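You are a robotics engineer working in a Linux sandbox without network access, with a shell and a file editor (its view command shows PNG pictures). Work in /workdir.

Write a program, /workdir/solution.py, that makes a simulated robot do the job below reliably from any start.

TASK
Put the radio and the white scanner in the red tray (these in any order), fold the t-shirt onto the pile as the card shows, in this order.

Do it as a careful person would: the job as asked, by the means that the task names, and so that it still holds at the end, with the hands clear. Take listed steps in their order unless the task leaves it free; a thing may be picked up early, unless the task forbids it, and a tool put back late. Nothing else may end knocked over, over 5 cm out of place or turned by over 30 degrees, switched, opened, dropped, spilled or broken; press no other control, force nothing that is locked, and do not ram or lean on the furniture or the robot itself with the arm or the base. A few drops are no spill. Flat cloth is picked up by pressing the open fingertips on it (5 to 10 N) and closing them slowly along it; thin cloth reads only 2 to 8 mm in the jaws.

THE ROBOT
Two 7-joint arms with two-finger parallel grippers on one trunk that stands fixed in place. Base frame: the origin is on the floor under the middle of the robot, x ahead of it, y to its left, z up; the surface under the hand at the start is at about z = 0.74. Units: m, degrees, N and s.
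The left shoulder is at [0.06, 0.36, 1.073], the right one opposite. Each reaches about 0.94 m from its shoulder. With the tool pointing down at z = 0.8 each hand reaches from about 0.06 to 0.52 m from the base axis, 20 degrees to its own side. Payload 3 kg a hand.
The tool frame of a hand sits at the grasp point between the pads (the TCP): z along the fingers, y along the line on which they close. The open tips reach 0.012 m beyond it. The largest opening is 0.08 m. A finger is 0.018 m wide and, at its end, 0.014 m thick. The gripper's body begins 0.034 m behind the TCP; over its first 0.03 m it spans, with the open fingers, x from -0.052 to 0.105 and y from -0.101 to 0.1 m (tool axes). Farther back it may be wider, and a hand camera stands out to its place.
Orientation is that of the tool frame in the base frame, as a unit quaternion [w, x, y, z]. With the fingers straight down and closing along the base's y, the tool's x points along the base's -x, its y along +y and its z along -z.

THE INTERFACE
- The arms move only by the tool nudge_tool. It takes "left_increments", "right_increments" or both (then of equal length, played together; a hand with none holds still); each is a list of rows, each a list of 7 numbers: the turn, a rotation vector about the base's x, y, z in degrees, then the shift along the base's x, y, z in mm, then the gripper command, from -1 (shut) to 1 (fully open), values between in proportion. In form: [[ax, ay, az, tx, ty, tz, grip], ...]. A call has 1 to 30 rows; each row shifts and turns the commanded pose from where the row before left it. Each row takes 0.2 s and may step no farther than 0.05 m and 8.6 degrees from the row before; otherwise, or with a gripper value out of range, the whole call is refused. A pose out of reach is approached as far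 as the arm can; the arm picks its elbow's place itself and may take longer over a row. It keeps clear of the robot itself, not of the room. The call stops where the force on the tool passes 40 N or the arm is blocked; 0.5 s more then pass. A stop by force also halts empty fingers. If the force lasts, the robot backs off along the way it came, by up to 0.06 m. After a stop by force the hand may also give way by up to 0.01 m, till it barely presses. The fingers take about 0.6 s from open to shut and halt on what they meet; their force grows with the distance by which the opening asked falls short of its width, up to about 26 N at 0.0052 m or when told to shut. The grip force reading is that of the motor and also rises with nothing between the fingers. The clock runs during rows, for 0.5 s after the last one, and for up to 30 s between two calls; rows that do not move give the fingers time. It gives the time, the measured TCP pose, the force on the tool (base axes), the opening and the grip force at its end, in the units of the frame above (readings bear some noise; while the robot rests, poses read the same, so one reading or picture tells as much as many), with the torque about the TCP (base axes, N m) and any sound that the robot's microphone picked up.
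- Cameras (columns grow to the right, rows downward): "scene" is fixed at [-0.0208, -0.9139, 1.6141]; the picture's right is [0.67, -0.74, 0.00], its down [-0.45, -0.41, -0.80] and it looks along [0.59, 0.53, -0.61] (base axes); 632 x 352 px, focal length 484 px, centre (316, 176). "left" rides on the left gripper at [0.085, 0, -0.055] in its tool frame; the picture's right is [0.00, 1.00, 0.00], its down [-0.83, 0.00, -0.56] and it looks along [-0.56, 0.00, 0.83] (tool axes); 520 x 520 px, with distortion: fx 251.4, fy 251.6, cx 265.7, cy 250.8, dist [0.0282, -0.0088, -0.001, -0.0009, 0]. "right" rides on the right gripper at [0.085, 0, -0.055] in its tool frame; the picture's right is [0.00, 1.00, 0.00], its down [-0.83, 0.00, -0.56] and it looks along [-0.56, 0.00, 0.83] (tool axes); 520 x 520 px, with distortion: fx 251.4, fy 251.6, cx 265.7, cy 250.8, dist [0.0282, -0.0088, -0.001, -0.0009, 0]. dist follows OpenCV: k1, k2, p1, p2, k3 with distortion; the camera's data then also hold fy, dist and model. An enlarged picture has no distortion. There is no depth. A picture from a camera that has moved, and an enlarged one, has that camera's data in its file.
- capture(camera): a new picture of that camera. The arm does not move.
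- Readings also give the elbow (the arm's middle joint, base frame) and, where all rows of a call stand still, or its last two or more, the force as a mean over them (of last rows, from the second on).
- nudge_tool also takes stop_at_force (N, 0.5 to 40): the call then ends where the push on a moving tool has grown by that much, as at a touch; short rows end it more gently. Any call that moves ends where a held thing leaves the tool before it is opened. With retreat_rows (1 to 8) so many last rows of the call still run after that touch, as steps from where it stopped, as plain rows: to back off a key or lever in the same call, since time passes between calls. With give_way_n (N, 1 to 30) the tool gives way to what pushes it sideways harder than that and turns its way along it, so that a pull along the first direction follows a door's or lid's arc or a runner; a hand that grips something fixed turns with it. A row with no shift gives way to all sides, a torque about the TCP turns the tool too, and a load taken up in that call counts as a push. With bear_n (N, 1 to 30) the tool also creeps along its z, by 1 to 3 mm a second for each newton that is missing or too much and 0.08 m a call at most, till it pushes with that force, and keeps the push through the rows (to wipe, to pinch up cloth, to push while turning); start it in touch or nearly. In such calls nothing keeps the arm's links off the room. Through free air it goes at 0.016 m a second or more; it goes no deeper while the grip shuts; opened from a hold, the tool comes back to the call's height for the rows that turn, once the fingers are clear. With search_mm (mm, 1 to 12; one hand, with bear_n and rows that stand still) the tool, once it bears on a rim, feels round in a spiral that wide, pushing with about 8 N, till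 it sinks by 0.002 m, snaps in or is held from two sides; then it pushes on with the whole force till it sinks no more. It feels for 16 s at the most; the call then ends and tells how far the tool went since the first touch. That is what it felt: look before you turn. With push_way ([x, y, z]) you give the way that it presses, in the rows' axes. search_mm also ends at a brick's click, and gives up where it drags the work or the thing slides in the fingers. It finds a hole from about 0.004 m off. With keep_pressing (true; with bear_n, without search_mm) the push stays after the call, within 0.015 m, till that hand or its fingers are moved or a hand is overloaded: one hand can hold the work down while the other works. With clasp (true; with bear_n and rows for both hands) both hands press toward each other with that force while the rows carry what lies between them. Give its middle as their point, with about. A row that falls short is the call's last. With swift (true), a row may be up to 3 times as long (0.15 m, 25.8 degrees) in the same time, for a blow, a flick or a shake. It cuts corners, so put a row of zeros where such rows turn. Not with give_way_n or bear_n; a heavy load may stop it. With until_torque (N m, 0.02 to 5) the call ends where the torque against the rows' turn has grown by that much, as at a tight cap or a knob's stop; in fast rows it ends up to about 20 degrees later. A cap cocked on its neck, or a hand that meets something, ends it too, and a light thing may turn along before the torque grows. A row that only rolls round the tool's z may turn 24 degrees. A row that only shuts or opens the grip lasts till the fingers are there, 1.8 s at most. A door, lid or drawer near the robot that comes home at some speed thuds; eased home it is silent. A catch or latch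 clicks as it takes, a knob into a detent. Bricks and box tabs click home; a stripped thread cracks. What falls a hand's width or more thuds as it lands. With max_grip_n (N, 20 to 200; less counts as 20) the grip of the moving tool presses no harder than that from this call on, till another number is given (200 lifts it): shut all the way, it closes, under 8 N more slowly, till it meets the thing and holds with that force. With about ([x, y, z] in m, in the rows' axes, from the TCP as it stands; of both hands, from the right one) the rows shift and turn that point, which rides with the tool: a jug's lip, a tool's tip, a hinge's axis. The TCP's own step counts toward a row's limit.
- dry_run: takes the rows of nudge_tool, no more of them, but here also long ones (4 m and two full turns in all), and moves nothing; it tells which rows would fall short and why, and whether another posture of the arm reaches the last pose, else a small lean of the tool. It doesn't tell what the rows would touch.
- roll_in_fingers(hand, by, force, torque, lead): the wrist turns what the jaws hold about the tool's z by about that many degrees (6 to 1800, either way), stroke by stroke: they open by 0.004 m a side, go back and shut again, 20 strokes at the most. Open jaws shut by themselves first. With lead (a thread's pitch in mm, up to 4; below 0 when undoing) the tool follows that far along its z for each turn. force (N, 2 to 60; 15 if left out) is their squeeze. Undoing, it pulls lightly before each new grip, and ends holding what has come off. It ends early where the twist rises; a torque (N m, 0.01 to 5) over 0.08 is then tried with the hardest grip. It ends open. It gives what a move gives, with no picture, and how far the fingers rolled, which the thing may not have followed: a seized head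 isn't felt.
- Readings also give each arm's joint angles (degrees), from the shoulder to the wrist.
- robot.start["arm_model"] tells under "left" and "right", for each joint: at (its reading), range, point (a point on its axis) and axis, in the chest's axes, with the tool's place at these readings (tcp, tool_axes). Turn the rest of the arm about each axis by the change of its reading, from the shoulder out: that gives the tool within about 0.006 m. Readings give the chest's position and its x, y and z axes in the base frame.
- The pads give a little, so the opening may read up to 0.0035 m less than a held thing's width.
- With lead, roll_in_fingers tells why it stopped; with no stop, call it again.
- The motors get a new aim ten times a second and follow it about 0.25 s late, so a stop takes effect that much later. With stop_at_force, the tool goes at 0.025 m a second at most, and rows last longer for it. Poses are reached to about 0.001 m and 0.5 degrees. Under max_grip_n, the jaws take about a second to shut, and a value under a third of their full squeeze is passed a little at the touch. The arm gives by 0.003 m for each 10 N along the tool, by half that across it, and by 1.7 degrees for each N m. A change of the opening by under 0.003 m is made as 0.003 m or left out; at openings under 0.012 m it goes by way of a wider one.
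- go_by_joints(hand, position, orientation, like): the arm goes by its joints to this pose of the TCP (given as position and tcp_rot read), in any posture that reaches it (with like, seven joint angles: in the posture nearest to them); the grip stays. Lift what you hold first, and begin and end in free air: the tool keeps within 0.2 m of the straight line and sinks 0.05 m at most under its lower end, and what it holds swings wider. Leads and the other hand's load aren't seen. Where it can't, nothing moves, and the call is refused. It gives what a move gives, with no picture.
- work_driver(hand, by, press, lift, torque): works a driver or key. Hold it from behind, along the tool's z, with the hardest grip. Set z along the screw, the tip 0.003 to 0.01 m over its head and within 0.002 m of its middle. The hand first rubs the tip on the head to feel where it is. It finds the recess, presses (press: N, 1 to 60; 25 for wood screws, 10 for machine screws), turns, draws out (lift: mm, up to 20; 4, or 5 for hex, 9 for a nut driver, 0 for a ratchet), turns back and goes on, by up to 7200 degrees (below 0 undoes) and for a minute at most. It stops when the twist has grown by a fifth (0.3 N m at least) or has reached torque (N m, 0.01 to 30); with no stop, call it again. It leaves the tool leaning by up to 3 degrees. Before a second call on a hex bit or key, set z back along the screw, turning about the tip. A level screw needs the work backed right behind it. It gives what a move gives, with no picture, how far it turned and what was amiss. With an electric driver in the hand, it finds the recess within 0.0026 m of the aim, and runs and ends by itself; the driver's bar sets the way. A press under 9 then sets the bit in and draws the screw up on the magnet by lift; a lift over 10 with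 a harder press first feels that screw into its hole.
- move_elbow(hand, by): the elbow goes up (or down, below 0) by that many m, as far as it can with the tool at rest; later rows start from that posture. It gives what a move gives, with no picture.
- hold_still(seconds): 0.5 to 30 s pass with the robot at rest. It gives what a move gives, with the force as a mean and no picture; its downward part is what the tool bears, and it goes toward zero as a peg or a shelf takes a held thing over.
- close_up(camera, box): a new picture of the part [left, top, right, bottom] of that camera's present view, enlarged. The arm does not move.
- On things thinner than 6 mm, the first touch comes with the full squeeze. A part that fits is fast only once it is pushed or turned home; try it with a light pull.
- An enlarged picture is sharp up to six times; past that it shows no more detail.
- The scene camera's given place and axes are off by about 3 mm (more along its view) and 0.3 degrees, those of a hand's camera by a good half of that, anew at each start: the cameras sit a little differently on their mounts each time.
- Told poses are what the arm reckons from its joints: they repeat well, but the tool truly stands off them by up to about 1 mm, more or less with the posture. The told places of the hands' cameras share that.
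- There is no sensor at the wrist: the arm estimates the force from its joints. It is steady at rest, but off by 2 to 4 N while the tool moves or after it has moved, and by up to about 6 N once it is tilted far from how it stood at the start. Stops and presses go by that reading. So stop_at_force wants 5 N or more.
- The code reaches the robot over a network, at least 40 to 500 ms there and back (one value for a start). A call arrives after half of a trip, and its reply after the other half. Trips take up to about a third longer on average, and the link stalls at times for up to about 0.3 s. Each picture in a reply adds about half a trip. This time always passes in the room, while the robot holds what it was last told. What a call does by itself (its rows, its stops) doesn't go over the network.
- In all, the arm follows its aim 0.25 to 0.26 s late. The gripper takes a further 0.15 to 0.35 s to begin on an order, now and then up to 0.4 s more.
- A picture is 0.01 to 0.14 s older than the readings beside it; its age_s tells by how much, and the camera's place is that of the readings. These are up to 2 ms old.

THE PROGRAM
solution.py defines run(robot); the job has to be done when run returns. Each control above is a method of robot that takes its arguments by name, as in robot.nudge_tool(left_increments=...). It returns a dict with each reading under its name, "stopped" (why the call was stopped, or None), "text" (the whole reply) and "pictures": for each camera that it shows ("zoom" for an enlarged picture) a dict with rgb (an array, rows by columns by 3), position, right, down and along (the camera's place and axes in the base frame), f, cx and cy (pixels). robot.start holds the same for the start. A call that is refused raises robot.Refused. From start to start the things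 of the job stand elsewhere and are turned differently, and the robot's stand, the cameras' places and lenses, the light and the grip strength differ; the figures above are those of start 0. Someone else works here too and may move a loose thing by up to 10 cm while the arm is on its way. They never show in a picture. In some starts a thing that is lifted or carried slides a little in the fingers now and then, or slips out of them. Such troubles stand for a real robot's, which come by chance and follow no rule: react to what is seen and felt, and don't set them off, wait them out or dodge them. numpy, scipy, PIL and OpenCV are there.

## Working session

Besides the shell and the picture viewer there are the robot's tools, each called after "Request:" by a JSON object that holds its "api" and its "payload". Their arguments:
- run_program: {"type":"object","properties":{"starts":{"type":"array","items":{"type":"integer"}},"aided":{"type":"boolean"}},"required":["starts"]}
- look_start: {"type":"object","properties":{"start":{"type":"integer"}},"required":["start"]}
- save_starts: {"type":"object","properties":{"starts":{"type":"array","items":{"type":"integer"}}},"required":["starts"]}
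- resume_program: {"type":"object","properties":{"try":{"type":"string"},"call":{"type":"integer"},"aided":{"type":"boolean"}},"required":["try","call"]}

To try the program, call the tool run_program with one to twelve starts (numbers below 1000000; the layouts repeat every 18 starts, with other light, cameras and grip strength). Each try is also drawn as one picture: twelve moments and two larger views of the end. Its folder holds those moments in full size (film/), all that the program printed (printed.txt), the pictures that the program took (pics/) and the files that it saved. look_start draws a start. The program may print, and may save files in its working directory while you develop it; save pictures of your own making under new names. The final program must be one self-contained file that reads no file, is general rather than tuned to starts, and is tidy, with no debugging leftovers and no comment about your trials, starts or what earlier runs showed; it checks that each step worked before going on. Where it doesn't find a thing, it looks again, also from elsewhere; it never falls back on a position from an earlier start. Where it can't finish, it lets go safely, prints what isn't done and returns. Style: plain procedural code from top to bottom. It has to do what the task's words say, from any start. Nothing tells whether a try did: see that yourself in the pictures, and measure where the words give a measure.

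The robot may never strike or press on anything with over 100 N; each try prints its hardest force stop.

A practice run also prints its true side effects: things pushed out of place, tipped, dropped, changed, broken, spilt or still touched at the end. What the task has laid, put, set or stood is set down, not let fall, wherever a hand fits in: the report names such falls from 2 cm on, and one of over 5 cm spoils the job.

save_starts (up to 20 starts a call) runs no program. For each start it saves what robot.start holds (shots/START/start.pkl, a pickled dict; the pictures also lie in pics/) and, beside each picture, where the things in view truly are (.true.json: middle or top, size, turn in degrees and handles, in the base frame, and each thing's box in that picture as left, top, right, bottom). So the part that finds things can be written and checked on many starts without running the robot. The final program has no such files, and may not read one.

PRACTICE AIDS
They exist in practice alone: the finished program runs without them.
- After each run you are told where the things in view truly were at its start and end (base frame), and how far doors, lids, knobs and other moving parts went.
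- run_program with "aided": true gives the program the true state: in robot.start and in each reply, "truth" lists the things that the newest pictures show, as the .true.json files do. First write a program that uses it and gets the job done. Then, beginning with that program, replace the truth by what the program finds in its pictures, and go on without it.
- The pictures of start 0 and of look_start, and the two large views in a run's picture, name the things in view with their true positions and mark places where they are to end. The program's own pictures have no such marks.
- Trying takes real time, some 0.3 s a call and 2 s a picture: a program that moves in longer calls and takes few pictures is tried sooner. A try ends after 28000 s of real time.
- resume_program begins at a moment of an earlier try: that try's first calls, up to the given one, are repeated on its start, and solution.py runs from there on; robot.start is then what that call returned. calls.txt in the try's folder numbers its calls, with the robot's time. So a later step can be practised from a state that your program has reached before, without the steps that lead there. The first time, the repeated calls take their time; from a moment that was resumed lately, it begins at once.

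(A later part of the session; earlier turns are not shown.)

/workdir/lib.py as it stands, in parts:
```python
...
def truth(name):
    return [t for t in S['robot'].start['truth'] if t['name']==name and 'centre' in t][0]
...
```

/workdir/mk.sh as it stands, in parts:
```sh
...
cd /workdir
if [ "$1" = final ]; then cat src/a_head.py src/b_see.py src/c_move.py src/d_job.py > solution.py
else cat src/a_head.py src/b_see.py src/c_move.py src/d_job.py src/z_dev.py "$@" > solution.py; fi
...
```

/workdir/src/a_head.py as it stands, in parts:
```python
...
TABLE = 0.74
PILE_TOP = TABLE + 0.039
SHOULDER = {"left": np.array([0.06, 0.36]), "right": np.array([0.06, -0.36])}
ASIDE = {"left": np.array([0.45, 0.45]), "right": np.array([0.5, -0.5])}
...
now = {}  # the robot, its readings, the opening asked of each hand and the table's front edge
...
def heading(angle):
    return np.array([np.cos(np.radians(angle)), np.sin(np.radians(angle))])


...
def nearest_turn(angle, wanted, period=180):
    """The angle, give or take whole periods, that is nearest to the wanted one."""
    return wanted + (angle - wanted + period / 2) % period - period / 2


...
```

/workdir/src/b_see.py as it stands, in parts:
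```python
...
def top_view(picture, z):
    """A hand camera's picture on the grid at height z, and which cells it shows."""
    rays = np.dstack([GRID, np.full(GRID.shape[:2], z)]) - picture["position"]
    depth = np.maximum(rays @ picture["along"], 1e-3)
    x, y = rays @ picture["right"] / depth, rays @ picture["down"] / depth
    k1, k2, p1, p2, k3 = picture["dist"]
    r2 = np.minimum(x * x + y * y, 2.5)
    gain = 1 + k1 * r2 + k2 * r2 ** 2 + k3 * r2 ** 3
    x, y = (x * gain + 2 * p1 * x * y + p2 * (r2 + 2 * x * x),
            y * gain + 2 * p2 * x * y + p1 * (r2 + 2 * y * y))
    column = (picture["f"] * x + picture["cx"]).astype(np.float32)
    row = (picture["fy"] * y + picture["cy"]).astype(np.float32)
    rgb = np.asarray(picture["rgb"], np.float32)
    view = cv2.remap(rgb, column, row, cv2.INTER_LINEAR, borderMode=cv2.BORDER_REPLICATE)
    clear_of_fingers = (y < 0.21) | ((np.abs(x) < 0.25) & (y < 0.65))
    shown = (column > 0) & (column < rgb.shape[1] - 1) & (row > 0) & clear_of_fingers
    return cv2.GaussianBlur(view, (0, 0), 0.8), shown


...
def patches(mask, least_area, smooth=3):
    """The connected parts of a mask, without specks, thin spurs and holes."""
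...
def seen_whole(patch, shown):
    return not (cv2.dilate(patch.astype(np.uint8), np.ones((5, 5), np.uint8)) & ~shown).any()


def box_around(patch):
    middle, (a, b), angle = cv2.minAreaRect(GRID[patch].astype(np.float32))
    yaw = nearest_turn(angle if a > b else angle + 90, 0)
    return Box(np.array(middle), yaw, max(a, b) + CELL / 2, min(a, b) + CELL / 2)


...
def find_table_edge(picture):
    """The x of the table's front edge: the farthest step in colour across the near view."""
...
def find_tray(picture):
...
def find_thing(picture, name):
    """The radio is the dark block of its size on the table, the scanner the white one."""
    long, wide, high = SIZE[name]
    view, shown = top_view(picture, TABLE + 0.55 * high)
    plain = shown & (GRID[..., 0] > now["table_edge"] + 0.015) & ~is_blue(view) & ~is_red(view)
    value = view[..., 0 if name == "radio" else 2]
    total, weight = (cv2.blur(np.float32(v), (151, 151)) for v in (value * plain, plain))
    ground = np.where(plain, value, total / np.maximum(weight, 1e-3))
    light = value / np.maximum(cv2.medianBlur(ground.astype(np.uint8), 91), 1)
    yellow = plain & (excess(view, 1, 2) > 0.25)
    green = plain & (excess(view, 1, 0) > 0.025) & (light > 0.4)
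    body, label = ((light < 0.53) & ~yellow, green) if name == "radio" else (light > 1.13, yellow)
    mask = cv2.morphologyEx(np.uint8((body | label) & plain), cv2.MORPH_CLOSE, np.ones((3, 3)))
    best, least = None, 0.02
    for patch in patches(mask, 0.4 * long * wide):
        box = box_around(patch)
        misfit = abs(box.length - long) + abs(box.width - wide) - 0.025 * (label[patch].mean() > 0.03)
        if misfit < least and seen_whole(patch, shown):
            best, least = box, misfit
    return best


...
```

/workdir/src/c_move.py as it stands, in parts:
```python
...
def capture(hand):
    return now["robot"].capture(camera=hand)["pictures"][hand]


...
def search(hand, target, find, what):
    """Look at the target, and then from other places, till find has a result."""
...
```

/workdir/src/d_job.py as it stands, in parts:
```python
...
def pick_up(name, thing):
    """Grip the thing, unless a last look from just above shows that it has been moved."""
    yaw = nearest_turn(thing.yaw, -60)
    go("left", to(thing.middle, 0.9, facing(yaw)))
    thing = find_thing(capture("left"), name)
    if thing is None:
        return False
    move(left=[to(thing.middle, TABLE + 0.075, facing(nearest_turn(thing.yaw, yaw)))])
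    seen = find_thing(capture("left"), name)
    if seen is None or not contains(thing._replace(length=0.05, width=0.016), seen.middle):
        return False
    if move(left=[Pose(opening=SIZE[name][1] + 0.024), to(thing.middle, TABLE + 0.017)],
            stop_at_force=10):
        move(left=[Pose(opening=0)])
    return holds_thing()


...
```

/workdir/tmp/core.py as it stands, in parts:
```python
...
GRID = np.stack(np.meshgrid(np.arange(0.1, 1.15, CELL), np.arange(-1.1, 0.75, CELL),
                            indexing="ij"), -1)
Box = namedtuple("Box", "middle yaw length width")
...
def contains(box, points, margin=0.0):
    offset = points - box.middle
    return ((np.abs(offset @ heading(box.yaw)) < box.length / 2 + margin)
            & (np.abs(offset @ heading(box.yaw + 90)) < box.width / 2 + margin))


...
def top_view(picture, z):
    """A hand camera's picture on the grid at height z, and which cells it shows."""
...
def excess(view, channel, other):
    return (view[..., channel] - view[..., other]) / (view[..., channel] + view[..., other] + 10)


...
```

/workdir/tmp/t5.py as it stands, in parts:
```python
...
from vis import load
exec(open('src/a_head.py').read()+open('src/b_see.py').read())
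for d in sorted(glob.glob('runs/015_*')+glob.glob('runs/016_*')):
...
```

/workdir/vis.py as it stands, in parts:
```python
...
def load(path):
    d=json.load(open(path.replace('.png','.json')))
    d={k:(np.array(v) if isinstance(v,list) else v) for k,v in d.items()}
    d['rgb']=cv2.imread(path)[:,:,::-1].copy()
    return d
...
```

```bash
cd /workdir && cat > cstat.py <<'E'
import sys,glob,json,pickle
sys.path.insert(0,'tmp')
from core import *
from vis import load
# colour statistics from the start pictures of all tries and shots (truth by layout)
TR={}
for f in glob.glob('shots/*/pics/000_left.true.json'):
    k=int(f.split('/')[1]); TR.setdefault(k%18,{}).update({t['name']+('top' if 'top' in t else ''):t for t in json.load(open(f))['things']})
seen={}
for f in sorted(glob.glob('runs/*_start*/pics/000_left.png')+glob.glob('shots/*/pics/000_left.png')):
    k=int(f.split('/')[1].split('start')[-1]); seen[k]=f
rows=[]
for k,f in sorted(seen.items()):
    t=TR[k%18]
    if 'radio' not in t or 'white scanner' not in t: continue
    v,sh=top_view(load(f),0.762); tab=np.median(v[sh&(GRID[...,0]>0.43)&(GRID[...,0]<0.85)&(np.abs(excess(v,2,0))<0.25)],0)
    r=[k,*tab]
    for n in ('radio','white scanner'):
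        m=contains(Box(np.array(t[n]['centre'][:2]),t[n]['yaw'],0.06,0.034),GRID)&sh
        px=v[m]
        if len(px)<50: r+=[np.nan]*3; continue
        o=np.argsort(px.sum(1) if n=='radio' else -px[:,2]); r+=list(np.median(px[o[:len(o)//2]],0))
    b=sh&(excess(v,2,0)>0.25)&(GRID[...,1]<0.15); r+=list(np.median(v[b],0)) if b.sum()>100 else [np.nan]*3
    m=contains(Box(np.array(t['red traytop']['top'][:2]),0,0.18,0.1),GRID)&sh; r+=list(np.median(v[m],0))
    rows.append(r)
R=np.array(rows); np.save('tmp/cstat.npy',R); print(len(R))
P=lambda n,x:print('%-22s'%n,np.round(np.nanpercentile(x,[0,3,50,97,100]),2))
def ex(c,a,b): return (c[:,a]-c[:,b])/(c[:,a]+c[:,b]+10)
C=dict(zip(('table','radio','scanner','shirt','tray'),[R[:,1+3*i:4+3*i] for i in range(5)]))
P('table bright',C['table'][:,1]); ref=np.median(C['table'],0); print(ref)
for n,c in C.items():
    P(n+' b-r',ex(c,2,0)); P(n+' r-g',ex(c,0,1))
    c2=c/C['table']*ref
    if n!='table': P('   wb b-r',ex(c2,2,0)); P('   wb r-g',ex(c2,0,1))
P('radio R/table',C['radio'][:,0]/C['table'][:,0]); P('scanner B/table',C['scanner'][:,2]/C['table'][:,2]); P('scanner B',C['scanner'][:,2])
E
python3 cstat.py
```

```text
155
table bright           [102.   117.18 141.5  175.64 190.38]
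[152.30889893 141.4972229  123.62986755]
table b-r              [-0.2  -0.16 -0.1  -0.03  0.01]
table r-g              [-0.03 -0.    0.03  0.07  0.09]
radio b-r              [-0.1  -0.08 -0.    0.08  0.12]
radio r-g              [-0.07 -0.04 -0.    0.04  0.05]
   wb b-r              [-0.06 -0.02 -0.    0.01  0.02]
   wb r-g              [-0.02 -0.01 -0.    0.01  0.03]
scanner b-r            [-0.11 -0.08 -0.02  0.04  0.09]
scanner r-g            [-0.06 -0.03  0.    0.04  0.05]
   wb b-r              [-0.05 -0.03 -0.02 -0.01  0.02]
   wb r-g              [-0.01 -0.    0.    0.01  0.01]
shirt b-r              [0.32 0.35 0.41 0.47 0.51]
shirt r-g              [-0.32 -0.3  -0.25 -0.21 -0.19]
   wb b-r              [0.38 0.38 0.41 0.44 0.46]
   wb r-g              [-0.29 -0.28 -0.25 -0.23 -0.22]
tray b-r               [-0.65 -0.64 -0.58 -0.48 -0.42]
tray r-g               [0.43 0.46 0.54 0.58 0.6 ]
   wb b-r              [-0.63 -0.62 -0.58 -0.5  -0.47]
   wb r-g              [0.45 0.47 0.54 0.57 0.58]
radio R/table          [0.23 0.31 0.43 0.49 0.56]
scanner B/table        [1.43 1.46 1.59 1.74 1.83]
scanner B              [147.27 161.08 198.91 245.89 254.18]
```

```bash
cd /workdir && cat > sub.py <<'E'
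def sub(p,*pairs):
    s=open(p).read()
    for a,b in pairs:
        assert s.count(a)==1,(s.count(a),a)
        s=s.replace(a,b)
    open(p,'w').write(s)
E
cp tmp/core.py tmp/core_old.py; python3 - <<'E'
from sub import sub
sub('src/a_head.py',('PILE_TOP = TABLE + 0.039\n','TABLE_COLOUR = np.float32([152, 141, 124])\nPILE_TOP = TABLE + 0.039\n'))
sub('src/b_see.py',
('''    """A hand camera's picture on the grid at height z, and which cells it shows."""''',
 '''    """A hand camera's picture on the grid at height z, and which cells it shows.

    Its colours are balanced so that the table always looks the same."""'''),
('''    return cv2.GaussianBlur(view, (0, 0), 0.8), shown
''','''    view = cv2.GaussianBlur(view, (0, 0), 0.8)
    inward = GRID[..., 0] - now.get("table_edge", 0.4)
    table = shown & (inward > 0) & (inward < 0.55) & (np.abs(excess(view, 2, 0) + 0.05) < 0.25)
    return view * TABLE_COLOUR / np.median(view[table], axis=0) if table.any() else view, shown
'''),
('''    light = value / np.maximum(cv2.medianBlur(ground.astype(np.uint8), 91), 1)
''','''    light = value / np.maximum(cv2.medianBlur(ground.clip(0, 255).astype(np.uint8), 91), 1)
'''),
('''    body, label = ((light < 0.53) & ~yellow, green) if name == "radio" else (light > 1.13, yellow)
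    mask = cv2.morphologyEx(np.uint8((body | label) & plain), cv2.MORPH_CLOSE, np.ones((3, 3)))
    best, least = None, 0.02
    for patch in patches(mask, 0.4 * long * wide):
        box = box_around(patch)
        misfit = abs(box.length - long) + abs(box.width - wide) - 0.025 * (label[patch].mean() > 0.03)
        if misfit < least and seen_whole(patch, shown):
            best, least = box, misfit
    return best
''','''    if name == "radio":
        label, bodies = green, [(light < level) & ~yellow for level in (0.45, 0.55, 0.65)]
    else:
        label, bodies = yellow, [light > level for level in (1.05, 1.15, 1.3)]
    best, least = None, 0.02
    for body in bodies:
        mask = cv2.morphologyEx(np.uint8((body | label) & plain), cv2.MORPH_CLOSE, np.ones((3, 3)))
        for patch in patches(mask, 0.4 * long * wide):
            box, labelled = box_around(patch), label[patch].mean() > 0.03
            misfit = abs(box.length - long) + abs(box.width - wide) - 0.025 * labelled
            if misfit < least and seen_whole(patch, shown):
                best, least = box, misfit
    return best
'''))
sub('src/d_job.py',
('''    thing = find_thing(capture("left"), name)
    if thing is None:
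        return False
''','''    thing = find_thing(capture("left"), name) or thing
'''),
('''    seen = find_thing(capture("left"), name)
    if seen is None or not contains(thing._replace(length=0.05, width=0.016), seen.middle):
''','''    seen = find_thing(capture("left"), name) or thing
    if not contains(thing._replace(length=0.05, width=0.02), seen.middle):
'''))
E
cat > mkcore.sh <<'E'
cd /workdir; cat src/a_head.py src/b_see.py src/c_move.py src/d_job.py > tmp/core.py
E
sh mkcore.sh; cat > vtest.py <<'E'
import sys,glob,json,re,pickle,importlib
sys.path.insert(0,'tmp')
C=importlib.import_module(sys.argv[1]); import numpy as np, cv2
from vis import load
from multiprocessing import Pool
cv2.setNumThreads(1)
def one(d):
    log=open(d+'/log.txt').read(); L=[l for l in log.split('\n') if ' PIC ' in l]
    F=sorted(f for f in glob.glob(d+'/pics/*.png') if not f.split('/')[-1].startswith('000'))[-len(L):]
    T=[json.loads(l) for l in open(d+'/truth.txt')]; out=[]
    C.now.pop('table_edge',None); old=float(re.search(r'find_table_edge\(\) -> ([\d.]+)',log)[1])
    e=C.find_table_edge(load(F[0])); out.append((F[0],'edge','',None if e is None else (e-old,0,0))); C.now['table_edge']=old
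    for f,l in zip(F,L):
        if 'stow' not in l: continue
        n=int(l.split()[0]); p=load(f); z=p['position'][2]; kind='far' if z>1.1 else 'mid' if z>0.92 else 'near'
        for name,tn in (('radio','radio'),('scanner','white scanner')):
            t=[t for m,t in T if m==n and t['name']==tn]
            if not t: continue
            t=t[0]; c=np.array(t['centre'][:2])
            if kind!='far' and np.linalg.norm(c-p['position'][:2])>0.115: continue
            b=C.find_thing(p,name)
            out.append((f,name,kind,None if b is None else ((b.middle-c)@C.heading(t['yaw']+90),(b.middle-c)@C.heading(t['yaw']),C.nearest_turn(b.yaw-t['yaw'],0))))
        if kind=='far':
            t=[t for m,t in T if t['name']=='red tray' and 'top' in t][0]; b=C.find_tray(p)
            out.append((f,'tray',kind,None if b is None else (*(b.middle-t['top'][:2]),b.yaw)))
    return out
if __name__=='__main__':
    ds=[d for r in sys.argv[2:] for d in sorted(glob.glob(f'runs/{r}_start*'))]
    R=sum(Pool(2).map(one,ds),[]); pickle.dump(R,open(f'tmp/vt_{sys.argv[1]}.pkl','wb'))
    for key in sorted({r[1:3] for r in R}):
        rs=[r for r in R if r[1:3]==key]; e=np.abs([r[3] for r in rs if r[3]])*[1000,1000,1]
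        print(key,len(rs),'none',[r[0][5:].replace('_start','/').replace('/pics','')[:11] for r in rs if not r[3]][:8],'p95',np.percentile(e,95,0).round(1),'max',e.max(0).round(1))
E
time python3 vtest.py core 018 019 020 021 022 024 034
```

```text
multiprocessing.pool.RemoteTraceback: 
"""
Traceback (most recent call last):
  File "/workdir/vtest.py", line 11, in one
    C.now.pop('table_edge',None); old=float(re.search(r'find_table_edge\(\) -> ([\d.]+)',log)[1])
                                            ~~~~~~~~~~~~~~~~~~~~~~~~~~~~~~~~~~~~~~~~~~~~~~~~~^^^
TypeError: 'NoneType' object is not subscriptable
"""

The above exception was the direct cause of the following exception:

Traceback (most recent call last):
  File "/workdir/vtest.py", line 29, in <module>
    R=sum(Pool(2).map(one,ds),[]); pickle.dump(R,open(f'tmp/vt_{sys.argv[1]}.pkl','wb'))
          ~~~~~~~~~~~^^^^^^^^
TypeError: 'NoneType' object is not subscriptable

real	0m44.782s
user	1m5.093s
sys	0m12.840s
```

```bash
cd /workdir; ls; wc -l src/*; cat mk.sh; cat vtest.py; cat mkcore.sh
```

```text
__pycache__
cstat.py
exp.py
exp011.py
fin.py
hemc.py
lib.py
met.py
mk.sh
mkcore.sh
osheet.py
pics
runs
see.py
sheet.py
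shots
skew.py
solution.py
src
st.py
stage.py
start0
sub.py
tmp
vis.py
vtest.py
   91 src/a_head.py
  191 src/b_see.py
  171 src/c_move.py
  369 src/d_job.py
   58 src/z_dev.py
  880 total
#!/bin/sh
# mk.sh [extra.py ...]: dev build;  mk.sh final: the real program
cd /workdir
if [ "$1" = final ]; then cat src/a_head.py src/b_see.py src/c_move.py src/d_job.py > solution.py
else cat src/a_head.py src/b_see.py src/c_move.py src/d_job.py src/z_dev.py "$@" > solution.py; fi
python3 -m pyflakes solution.py 2>/dev/null || python3 -m py_compile solution.py
import sys,glob,json,re,pickle,importlib
sys.path.insert(0,'tmp')
C=importlib.import_module(sys.argv[1]); import numpy as np, cv2
from vis import load
from multiprocessing import Pool
cv2.setNumThreads(1)
def one(d):
    log=open(d+'/log.txt').read(); L=[l for l in log.split('\n') if ' PIC ' in l]
    F=sorted(f for f in glob.glob(d+'/pics/*.png') if not f.split('/')[-1].startswith('000'))[-len(L):]
    T=[json.loads(l) for l in open(d+'/truth.txt')]; out=[]
    C.now.pop('table_edge',None); old=float(re.search(r'find_table_edge\(\) -> ([\d.]+)',log)[1])
    e=C.find_table_edge(load(F[0])); out.append((F[0],'edge','',None if e is None else (e-old,0,0))); C.now['table_edge']=old
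    for f,l in zip(F,L):
        if 'stow' not in l: continue
        n=int(l.split()[0]); p=load(f); z=p['position'][2]; kind='far' if z>1.1 else 'mid' if z>0.92 else 'near'
        for name,tn in (('radio','radio'),('scanner','white scanner')):
            t=[t for m,t in T if m==n and t['name']==tn]
            if not t: continue
            t=t[0]; c=np.array(t['centre'][:2])
            if kind!='far' and np.linalg.norm(c-p['position'][:2])>0.115: continue
            b=C.find_thing(p,name)
            out.append((f,name,kind,None if b is None else ((b.middle-c)@C.heading(t['yaw']+90),(b.middle-c)@C.heading(t['yaw']),C.nearest_turn(b.yaw-t['yaw'],0))))
        if kind=='far':
            t=[t for m,t in T if t['name']=='red tray' and 'top' in t][0]; b=C.find_tray(p)
            out.append((f,'tray',kind,None if b is None else (*(b.middle-t['top'][:2]),b.yaw)))
    return out
if __name__=='__main__':
    ds=[d for r in sys.argv[2:] for d in sorted(glob.glob(f'runs/{r}_start*'))]
    R=sum(Pool(2).map(one,ds),[]); pickle.dump(R,open(f'tmp/vt_{sys.argv[1]}.pkl','wb'))
    for key in sorted({r[1:3] for r in R}):
        rs=[r for r in R if r[1:3]==key]; e=np.abs([r[3] for r in rs if r[3]])*[1000,1000,1]
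        print(key,len(rs),'none',[r[0][5:].replace('_start','/').replace('/pics','')[:11] for r in rs if not r[3]][:8],'p95',np.percentile(e,95,0).round(1),'max',e.max(0).round(1))
cd /workdir; cat src/a_head.py src/b_see.py src/c_move.py src/d_job.py > tmp/core.py
```

```bash
cd /workdir; cat src/a_head.py src/b_see.py
```

```text
"""Put the radio and the scanner in the red tray, then fold the t-shirt onto its pile.

The shirt is spread face down across the table, its sides are folded in and its hem
is folded up. Turning it over takes both hands and the left one cannot reach the
pile, so the pile is slid nearer for that step and then slid back to its place.

Lengths are in metres and angles in degrees, in the base frame.
"""

from collections import namedtuple

import cv2
import numpy as np
from scipy.spatial.transform import Rotation
from scipy.stats import theilslopes

TABLE = 0.74
TABLE_COLOUR = np.float32([152, 141, 124])
PILE_TOP = TABLE + 0.039
SHOULDER = {"left": np.array([0.06, 0.36]), "right": np.array([0.06, -0.36])}
ASIDE = {"left": np.array([0.45, 0.45]), "right": np.array([0.5, -0.5])}
EASY_POSTURE = [0, 0, 0, 100, 0, 60, 0]
OPEN = 0.08

# Length, width and height of the two loose things.
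SIZE = {"radio": (0.099, 0.048, 0.026), "scanner": (0.076, 0.042, 0.022)}

# The shirt is held by a hem corner and by the sleeve on the same side. These are the
# distances of the two holds from its middle line, and from each other along it.
HEM_HOLD_OUT = 0.223
SLEEVE_HOLD_OUT = 0.275
HOLDS_APART = 0.55
BODY_WIDTH = 0.48
SHIRT_LENGTH = 0.675

# The folded sides give a little at the hem when the shirt is turned over, so each is
# folded in by this much more there.
TAPER = 0.007

# Both hands can work on a folded shirt that ends within these limits.
FOLD_MAX_X = 0.722
FOLD_MAX_Y = 0.14

# Pictures are resampled onto this grid, as if taken from straight above.
CELL = 0.002
GRID = np.stack(np.meshgrid(np.arange(0.1, 1.15, CELL), np.arange(-1.1, 0.75, CELL),
                            indexing="ij"), -1)

Box = namedtuple("Box", "middle yaw length width")
Line = namedtuple("Line", "outward offset")
Corner = namedtuple("Corner", "tip ahead behind")
Pose = namedtuple("Pose", "at turn opening", defaults=(None, None, None))  # None: as it was

now = {}  # the robot, its readings, the opening asked of each hand and the table's front edge


class Failed(Exception):
    """A step did not work and cannot be tried again."""


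# ---------------------------------------------------------------- geometry

def heading(angle):
    return np.array([np.cos(np.radians(angle)), np.sin(np.radians(angle))])


def bearing(vector):
    return np.degrees(np.arctan2(vector[1], vector[0]))


def length(vector):
    return float(np.linalg.norm(vector))


def nearest_turn(angle, wanted, period=180):
    """The angle, give or take whole periods, that is nearest to the wanted one."""
    return wanted + (angle - wanted + period / 2) % period - period / 2


def meet(first, second, first_inset=0.0, second_inset=0.0):
    """The point that lies so far inside each of two edges."""
    return np.linalg.solve([heading(first.outward), heading(second.outward)],
                           [first.offset - first_inset, second.offset - second_inset])


def contains(box, points, margin=0.0):
    offset = points - box.middle
    return ((np.abs(offset @ heading(box.yaw)) < box.length / 2 + margin)
            & (np.abs(offset @ heading(box.yaw + 90)) < box.width / 2 + margin))


# ---------------------------------------------------------------- seeing

def top_view(picture, z):
    """A hand camera's picture on the grid at height z, and which cells it shows.

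    Its colours are balanced so that the table always looks the same."""
    rays = np.dstack([GRID, np.full(GRID.shape[:2], z)]) - picture["position"]
    depth = np.maximum(rays @ picture["along"], 1e-3)
    x, y = rays @ picture["right"] / depth, rays @ picture["down"] / depth
    k1, k2, p1, p2, k3 = picture["dist"]
    r2 = np.minimum(x * x + y * y, 2.5)
    gain = 1 + k1 * r2 + k2 * r2 ** 2 + k3 * r2 ** 3
    x, y = (x * gain + 2 * p1 * x * y + p2 * (r2 + 2 * x * x),
            y * gain + 2 * p2 * x * y + p1 * (r2 + 2 * y * y))
    column = (picture["f"] * x + picture["cx"]).astype(np.float32)
    row = (picture["fy"] * y + picture["cy"]).astype(np.float32)
    rgb = np.asarray(picture["rgb"], np.float32)
    view = cv2.remap(rgb, column, row, cv2.INTER_LINEAR, borderMode=cv2.BORDER_REPLICATE)
    clear_of_fingers = (y < 0.21) | ((np.abs(x) < 0.25) & (y < 0.65))
    shown = (column > 0) & (column < rgb.shape[1] - 1) & (row > 0) & clear_of_fingers
    view = cv2.GaussianBlur(view, (0, 0), 0.8)
    inward = GRID[..., 0] - now.get("table_edge", 0.4)
    table = shown & (inward > 0) & (inward < 0.55) & (np.abs(excess(view, 2, 0) + 0.05) < 0.25)
    return view * TABLE_COLOUR / np.median(view[table], axis=0) if table.any() else view, shown


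def excess(view, channel, other):
    return (view[..., channel] - view[..., other]) / (view[..., channel] + view[..., other] + 10)


def is_blue(view):
    return excess(view, 2, 0) > 0.17


def is_red(view):
    return (excess(view, 0, 1) > 0.3) & (excess(view, 1, 2) < 0.2)


def patches(mask, least_area, smooth=3):
    """The connected parts of a mask, without specks, thin spurs and holes."""
    outlines = cv2.findContours(mask.astype(np.uint8), cv2.RETR_EXTERNAL, cv2.CHAIN_APPROX_NONE)[0]
    filled = cv2.drawContours(np.zeros(mask.shape, np.uint8), outlines, -1, 1, cv2.FILLED)
    filled = cv2.morphologyEx(filled, cv2.MORPH_OPEN, np.ones((smooth, smooth), np.uint8))
    count, labels, stats, _ = cv2.connectedComponentsWithStats(filled)
    return [labels == i for i in range(1, count)
            if stats[i, cv2.CC_STAT_AREA] * CELL ** 2 > least_area]


def seen_whole(patch, shown):
    return not (cv2.dilate(patch.astype(np.uint8), np.ones((5, 5), np.uint8)) & ~shown).any()


def box_around(patch):
    middle, (a, b), angle = cv2.minAreaRect(GRID[patch].astype(np.float32))
    yaw = nearest_turn(angle if a > b else angle + 90, 0)
    return Box(np.array(middle), yaw, max(a, b) + CELL / 2, min(a, b) + CELL / 2)


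def outline_side(points, outward):
    """The outermost points on one side, as distances across and along that direction."""
    across = np.floor(points @ heading(outward + 90) / (2 * CELL)).astype(int)
    bins, which = np.unique(across, return_inverse=True)
    outermost = np.full(len(bins), -np.inf)
    np.maximum.at(outermost, which, points @ heading(outward))
    return (bins + 0.5) * 2 * CELL, outermost + CELL / 2


def edge(points, outward, skip=0.15):
    """The straight line through one side of a patch, skipping that share at each end."""
    across, out = outline_side(points, outward)
    keep = slice(int(len(out) * skip), int(len(out) * (1 - skip)))
    across, out = across[keep], out[keep]
    slope = theilslopes(out, across)[0]
    miss = np.abs(out - slope * across - np.median(out - slope * across))
    good = miss < max(0.004, 1.5 * np.median(miss))
    slope, offset = np.polyfit(across[good], out[good], 1)
    return Line(outward - np.degrees(np.arctan(slope)), offset / np.hypot(1, slope))


def end_part(points, outward, depth):
    out = points @ heading(outward)
    return points[out > out.max() - depth]


def corner(patch, outward):
    """The outermost corner of a patch and the directions of its two sides, or None.

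    The side called ahead is the one that follows the corner anticlockwise."""
    cells = max(cv2.findContours(patch.astype(np.uint8), cv2.RETR_EXTERNAL,
                                 cv2.CHAIN_APPROX_NONE)[0], key=len)[:, 0]
    outline = GRID[cells[:, 1], cells[:, 0]]
    outline = np.roll(outline, -np.argmax(outline @ heading(outward)), axis=0)
    sides = []
    for run_of_cells in (outline[1:60], outline[:-60:-1]):
        reach = np.linalg.norm(run_of_cells - outline[0], axis=1)
        points = run_of_cells[(reach > 0.015) & (reach < 0.09)]
        middle = points.mean(0)
        _, spread, axes = np.linalg.svd(points - middle, full_matrices=False)
        if spread[1] > 0.2 * spread[0]:
            return None
        sides.append((middle, axes[0] * np.sign(axes[0] @ (middle - outline[0]))))
    (start, ahead), (other_start, behind) = sides
    if abs(ahead @ behind) > 0.6:
        return None
    tip = start + ahead * np.linalg.solve(np.array([ahead, -behind]).T, other_start - start)[0]
    return Corner(tip, ahead, behind)


def find_table_edge(picture):
    """The x of the table's front edge: the farthest step in colour across the near view."""
    view, shown = top_view(picture, TABLE)
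    near_colour = cv2.dilate((is_blue(view) | is_red(view)).astype(np.uint8), np.ones((11, 11)))
    plain = shown & (near_colour == 0)
    change = np.abs(view[6:] - view[:-6]).sum(-1)
    strength = np.array([np.median(row[both]) if both.sum() > 120 else 0
                         for row, both in zip(change, plain[6:] & plain[:-6])])
    x = GRID[3:-3, 0, 0]
    steps = x[(strength > 25) & (x < 0.55)]
    if not len(steps):
        return None
    peak = np.abs(x - steps.max() + 0.006) < 0.011
    return np.average(x[peak], weights=strength[peak])


def find_tray(picture):
    view, shown = top_view(picture, TABLE + 0.025)
    for patch in patches(is_red(view) & shown, 0.02):
        box = box_around(patch)
        if seen_whole(patch, shown) and box.length < 0.32:
            return box
    return None


def find_thing(picture, name):
    """The radio is the dark block of its size on the table, the scanner the white one."""
    long, wide, high = SIZE[name]
    view, shown = top_view(picture, TABLE + 0.55 * high)
    plain = shown & (GRID[..., 0] > now["table_edge"] + 0.015) & ~is_blue(view) & ~is_red(view)
    value = view[..., 0 if name == "radio" else 2]
    total, weight = (cv2.blur(np.float32(v), (151, 151)) for v in (value * plain, plain))
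    ground = np.where(plain, value, total / np.maximum(weight, 1e-3))
    light = value / np.maximum(cv2.medianBlur(ground.clip(0, 255).astype(np.uint8), 91), 1)
    yellow = plain & (excess(view, 1, 2) > 0.25)
    green = plain & (excess(view, 1, 0) > 0.025) & (light > 0.4)
    if name == "radio":
        label, bodies = green, [(light < level) & ~yellow for level in (0.45, 0.55, 0.65)]
    else:
        label, bodies = yellow, [light > level for level in (1.05, 1.15, 1.3)]
    best, least = None, 0.02
    for body in bodies:
        mask = cv2.morphologyEx(np.uint8((body | label) & plain), cv2.MORPH_CLOSE, np.ones((3, 3)))
        for patch in patches(mask, 0.4 * long * wide):
            box, labelled = box_around(patch), label[patch].mean() > 0.03
            misfit = abs(box.length - long) + abs(box.width - wide) - 0.025 * labelled
            if misfit < least and seen_whole(patch, shown):
                best, least = box, misfit
    return best


def find_pile(picture, z=PILE_TOP - 0.007):
    """The rightmost blue rectangle; its length reaches from the fold to the collar's tips."""
    view, shown = top_view(picture, z)
    for patch in sorted(patches(is_blue(view) & shown, 0.06), key=lambda p: GRID[p][:, 1].mean()):
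        points, box = GRID[patch], box_around(patch)
        if not seen_whole(patch, shown) or len(points) * CELL ** 2 < 0.8 * box.length * box.width:
            continue
        yaw = np.mean([edge(points, box.yaw + side).outward - side for side in (90, 180, 270)])
        left, near, right = (edge(points, yaw + side) for side in (90, 180, 270))
        long = (points @ heading(yaw)).max() - meet(near, left) @ heading(yaw)
        ends = meet(near, left, long / 2), meet(near, right, long / 2)
        return Box(np.mean(ends, 0), yaw, long, length(ends[0] - ends[1]))
    return None


def find_shirt(picture, pile, z=TABLE + 0.003):
    """The largest blue patch beside the pile, if all of it is in view."""
    view, shown = top_view(picture, z)
    beside = (GRID - pile.middle) @ heading(pile.yaw + 90) > pile.width / 2 + 0.012
    found = patches(is_blue(view) & shown & beside, 0.06)
    patch = max(found, key=np.sum) if found else None
    return patch if found and seen_whole(patch, shown) else None


def find_on_pile(picture, pile):
    """The outline of the pile with the shirt on top of it."""
    view, shown = top_view(picture, PILE_TOP + 0.008)
    for patch in patches(is_blue(view) & shown, 0.06):
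        if seen_whole(patch, shown) and contains(pile, GRID[patch].mean(0)):
            return patch
    return None
```

```bash
cd /workdir; cat src/c_move.py src/z_dev.py
```

```text
# ---------------------------------------------------------------- moving

def position(hand):
    return np.array(now["readings"][hand + "_position"])


def rotation(hand):
    return Rotation.from_quat(np.roll(now["readings"][hand + "_tcp_rot"], -1))


def holds_cloth(hand, thickness=0.0008):
    return thickness < now["readings"][hand + "_opening"] < 0.025


def facing(yaw=0, lean=0, toward=0):
    """Fingers down and turned by yaw, with their tips leaning toward a direction."""
    tilt = Rotation.from_rotvec(np.append(heading(toward - 90), 0) * np.radians(lean))
    return tilt * Rotation.from_euler("z", yaw, degrees=True) * Rotation.from_quat([0, 1, 0, 0])


def to(xy, z, turn=None, opening=None):
    return Pose(np.array([xy[0], xy[1], z]), turn, opening)


def by(hand, xy, z, turn=None, opening=None):
    return Pose(position(hand) + [xy[0], xy[1], z], turn, opening)


def blend(first, second, share):
    return Rotation.from_rotvec((second * first.inv()).as_rotvec() * share) * first


def present_pose(hand):
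    return Pose(position(hand), rotation(hand), now["opening"][hand])


def poses_between(start, goal, stride):
    """The rows of a straight move; each is a dict with a pose for every hand."""
    count = max(max(length(goal[h].at - start[h].at) / stride,
                    np.degrees((goal[h].turn * start[h].turn.inv()).magnitude()) / 8) for h in goal)
    return [{h: Pose(start[h].at + (goal[h].at - start[h].at) * share,
                     blend(start[h].turn, goal[h].turn, share),
                     start[h].opening + (goal[h].opening - start[h].opening) * share) for h in goal}
            for share in np.linspace(0, 1, max(int(np.ceil(count)), 1) + 1)[1:]]


def play(rows, **options):
    for hand in rows[0]:
        poses = [present_pose(hand)] + [row[hand] for row in rows]
        options[hand + "_increments"] = [
            [*(b.turn * a.turn.inv()).as_rotvec(degrees=True).tolist(),
             *(1000 * (b.at - a.at)).tolist(), float(np.clip(2 * b.opening / OPEN - 1, -1, 1))]
            for a, b in zip(poses, poses[1:])]
        now["opening"][hand] = poses[-1].opening
    now["readings"] = now["robot"].nudge_tool(**options)


def move(left=None, right=None, stride=0.045, **options):
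    """Take the hands through their waypoints together, passing over any that is out of reach.

    Tells whether they got to the last one without being stopped."""
    paths = {hand: path for hand, path in (("left", left), ("right", right)) if path}
    goals = [{hand: present_pose(hand) for hand in paths}]
    for waypoints in zip(*paths.values()):
        goals.append({hand: Pose(*(old if new is None else new
                                   for old, new in zip(goals[-1][hand], waypoint)))
                      for hand, waypoint in zip(paths, waypoints)})
    goals, arrived = goals[1:], False
    while goals:
        rows, goal_of_row = [{hand: present_pose(hand) for hand in paths}], []
        for number, goal in enumerate(goals):
            leg = poses_between(rows[-1], goal, stride)
            if number and len(goal_of_row) + len(leg) > 30:
                break
            rows += leg
            goal_of_row += [number] * len(leg)
        play(rows[1:], **options)
        if now["readings"]["stopped"]:
            return False
        misses = [max(length(position(hand) - row[hand].at) for hand in row) for row in rows[1:]]
        arrived = misses[-1] < 0.009
        goals = goals[goal_of_row[-1 if arrived else np.argmin(misses)] + 1:]
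    return arrived


def set_fingers(hands, opening):
    """Open or shut the fingers where they are, going on if a call is cut short."""
    for _ in range(3):
        if move(**{hand: [Pose(opening=opening)] for hand in hands}):
            break


def go(hand, pose):
    """Through free air to a pose, ending in a posture that leaves all joints room."""
    try:
        now["readings"] = now["robot"].go_by_joints(
            hand=hand, position=pose.at.tolist(), like=EASY_POSTURE,
            orientation=np.roll(pose.turn.as_quat(), 1).tolist())
    except now["robot"].Refused:
        move(**{hand: [pose]})


def capture(hand):
    return now["robot"].capture(camera=hand)["pictures"][hand]


def look(hand, target):
    """A picture from high above with the target near its middle, the other hand out of view."""
    other = "left" if hand == "right" else "right"
    if length(position(other)[:2] - ASIDE[other]) > 0.02:
        go(other, to(ASIDE[other], 1.15, facing()))
    wanted = np.add(target, [0.04, 0])
    out = wanted - SHOULDER[hand]
    at = SHOULDER[hand] + out * min(1, 0.58 / length(out))
    go(hand, to(at, 1.28, facing(0, 15 - bearing([0.6, wanted[0] - at[0]]), 180)))
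    return capture(hand)


def search(hand, target, find, what):
    """Look at the target, and then from other places, till find has a result."""
    for shift in ([0, 0], [0.07, -0.07], [-0.07, 0.07], [0.12, 0.12], [-0.05, -0.15]):
        found = find(look(hand, np.add(target, shift)))
        if found is not None:
            return found
    raise Failed(f"I cannot find {what}")


def pinch(z, opening, thickness=0.0015, **holds):
    """Press the open fingertips on the cloth and close them along it, each hand at its hold.

    A hand that catches less than that thickness tries again, pressing a little harder."""
    hands = list(holds)
    for deeper in (0, 0.001, 0.002):
        if deeper:
            set_fingers(holds, opening)
            move(**{hand: [by(hand, [0, 0], 0.03)] for hand in holds})
        if not move(**{hand: [to(xy, z + 0.05, turn, opening), to(xy, z + 0.007)]
                       for hand, (xy, turn) in holds.items()}):
            return False
        move(stride=0.004, **{hand: [to(xy, z - deeper)] for hand, (xy, _) in holds.items()})
        set_fingers(holds, 0)
        holds = {hand: hold for hand, hold in holds.items() if not holds_cloth(hand, thickness)}
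        if not holds:
            break
    return all(holds_cloth(hand) for hand in hands)


def release(away, opening=0.03, rise=0.005, hands=("left", "right")):
    """Open the fingers, draw them off the cloth's edge and lift them clear."""
    set_fingers(hands, opening)
    move(stride=0.03, **{hand: [by(hand, away, rise), by(hand, away, 0.06),
                                by(hand, away + SHOULDER[hand] / 8, 0.13, opening=OPEN)]
                         for hand in hands})


def let_go():
    """Lower whatever the hands hold onto what is under it, open them and lift them."""
    for hand in SHOULDER:
        if now["opening"][hand] == 0:
            upright = facing(bearing(rotation(hand).apply([0, 1, 0])) - 90)
            move(stop_at_force=8, **{hand: [Pose(turn=upright), to(position(hand), TABLE + 0.025)]})
    for hand in SHOULDER:
        move(**{hand: [Pose(opening=OPEN)]})
        move(**{hand: [to(position(hand), max(position(hand)[2], 0.95))]})


def require(worked, problem):
    if not worked:
        raise Failed(problem)



# ======== development tail (not part of the final program)
import os as _os, sys as _sys, time as _time, json as _json
K = int(_os.getcwd().split('start')[-1].split('_')[0])
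_t0 = _time.time()
def note(*a): print(*a, file=open('log.txt', 'a'))
def _fmt(v):
    if isinstance(v, np.ndarray): return str(np.round(v, 4).tolist()) if v.size < 8 else 'arr%s' % (v.shape,)
    if isinstance(v, (tuple, list)): return '(' + ' '.join(_fmt(x) for x in v) + ')'
    if isinstance(v, (float, np.floating)): return '%.4f' % v
    return 'pic' if isinstance(v, dict) else type(v).__name__ if isinstance(v, Rotation) else str(v)
def _where():
    f = _sys._getframe(2); names = []
    while f:
        n = f.f_code.co_name
        if n not in ('play', 'move', 'call', 'w', 'run', '_run', 'fold_shirt') and not n.startswith('<') and f.f_globals is globals(): names.append('%s:%d' % (n[:12], f.f_lineno))
        f = f.f_back
    return '/'.join(names[::-1][:1] + names[:1][:len(names) - 1])
class _Spy:
    def __init__(s, robot): s.robot = robot; s.start = robot.start; s.Refused = robot.Refused; s.n = 0
    def __getattr__(s, name):
        def call(**kw):
            try: r = getattr(s.robot, name)(**kw)
            except s.Refused as e:
                note('   REFUSED', _where(), name, str(e)[:200]); raise
            s.n += 1
            if name == 'capture':
                note('%3d %-28s PIC %s' % (s.n, _where(), kw['camera']))
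                for t in r.get('truth', []): open('truth.txt', 'a').write(_json.dumps([s.n, t]) + '\n')
            elif name != 'dry_run':
                note('%3d %-28s t=%.0f/%.0f' % (s.n, _where(), r['clock'], _time.time() - _t0), *['%s %s F%s o%.4f' % (h[0], np.round(r[h + '_position'], 3), r[h + '_wrist_force'], r[h + '_opening']) for h in SHOULDER if h + '_increments' in kw or kw.get('hand') == h], 'STOP ' + r['stopped'][:160] if r['stopped'] else '')
                if 'out of reach' in r['text']: note('   SHORT', ' | '.join(l.replace('hand out of reach, approached as far as the arm can', '') for l in r['text'].split('\n') if 'out of reach' in l)[:300], r['left_joint angles'], r['right_joint angles'])
            return r
        return call
def _watch(name):
    f = globals()[name]
    def w(*a, **k):
        v = f(*a, **k); note('      %s%s -> %s' % (name, _fmt([x for x in a if isinstance(x, (str, int, float, Box))]), _fmt(v))); return v
    globals()[name] = w
for _n in 'find_table_edge find_tray find_thing find_pile corner unmoved sides_of take_sleeve_and_hem spread_and_fold_far_side fold_near_side fold_hem_up place_beside side_bulge tuck_in'.split(): _watch(_n)
_run = run
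def run(robot):
    spy = _Spy(robot)
    _json.dump(robot.start.get('truth'), open('truth0.json', 'w'))
    if 'vary' in globals(): vary(K)
    globals().get('main', _run)(spy)
    if 'truth' in robot.start and 'home' in now: side_view(now['home'])
    spy.capture(camera='scene')
def side_view(home):
    go('right', to(home.middle + [-0.02, 0.27], 0.86, facing(-90, 45, -90)))
    capture('right')
_fp = find_pile
def find_pile(*a):
    v = _fp(*a)
    if v is not None: now.setdefault('home', v)
    return v
V = dict(hs=0.03, hi=0.015, ho=0.045, fs=0.02, fi=0.013, fo=0.042)
```

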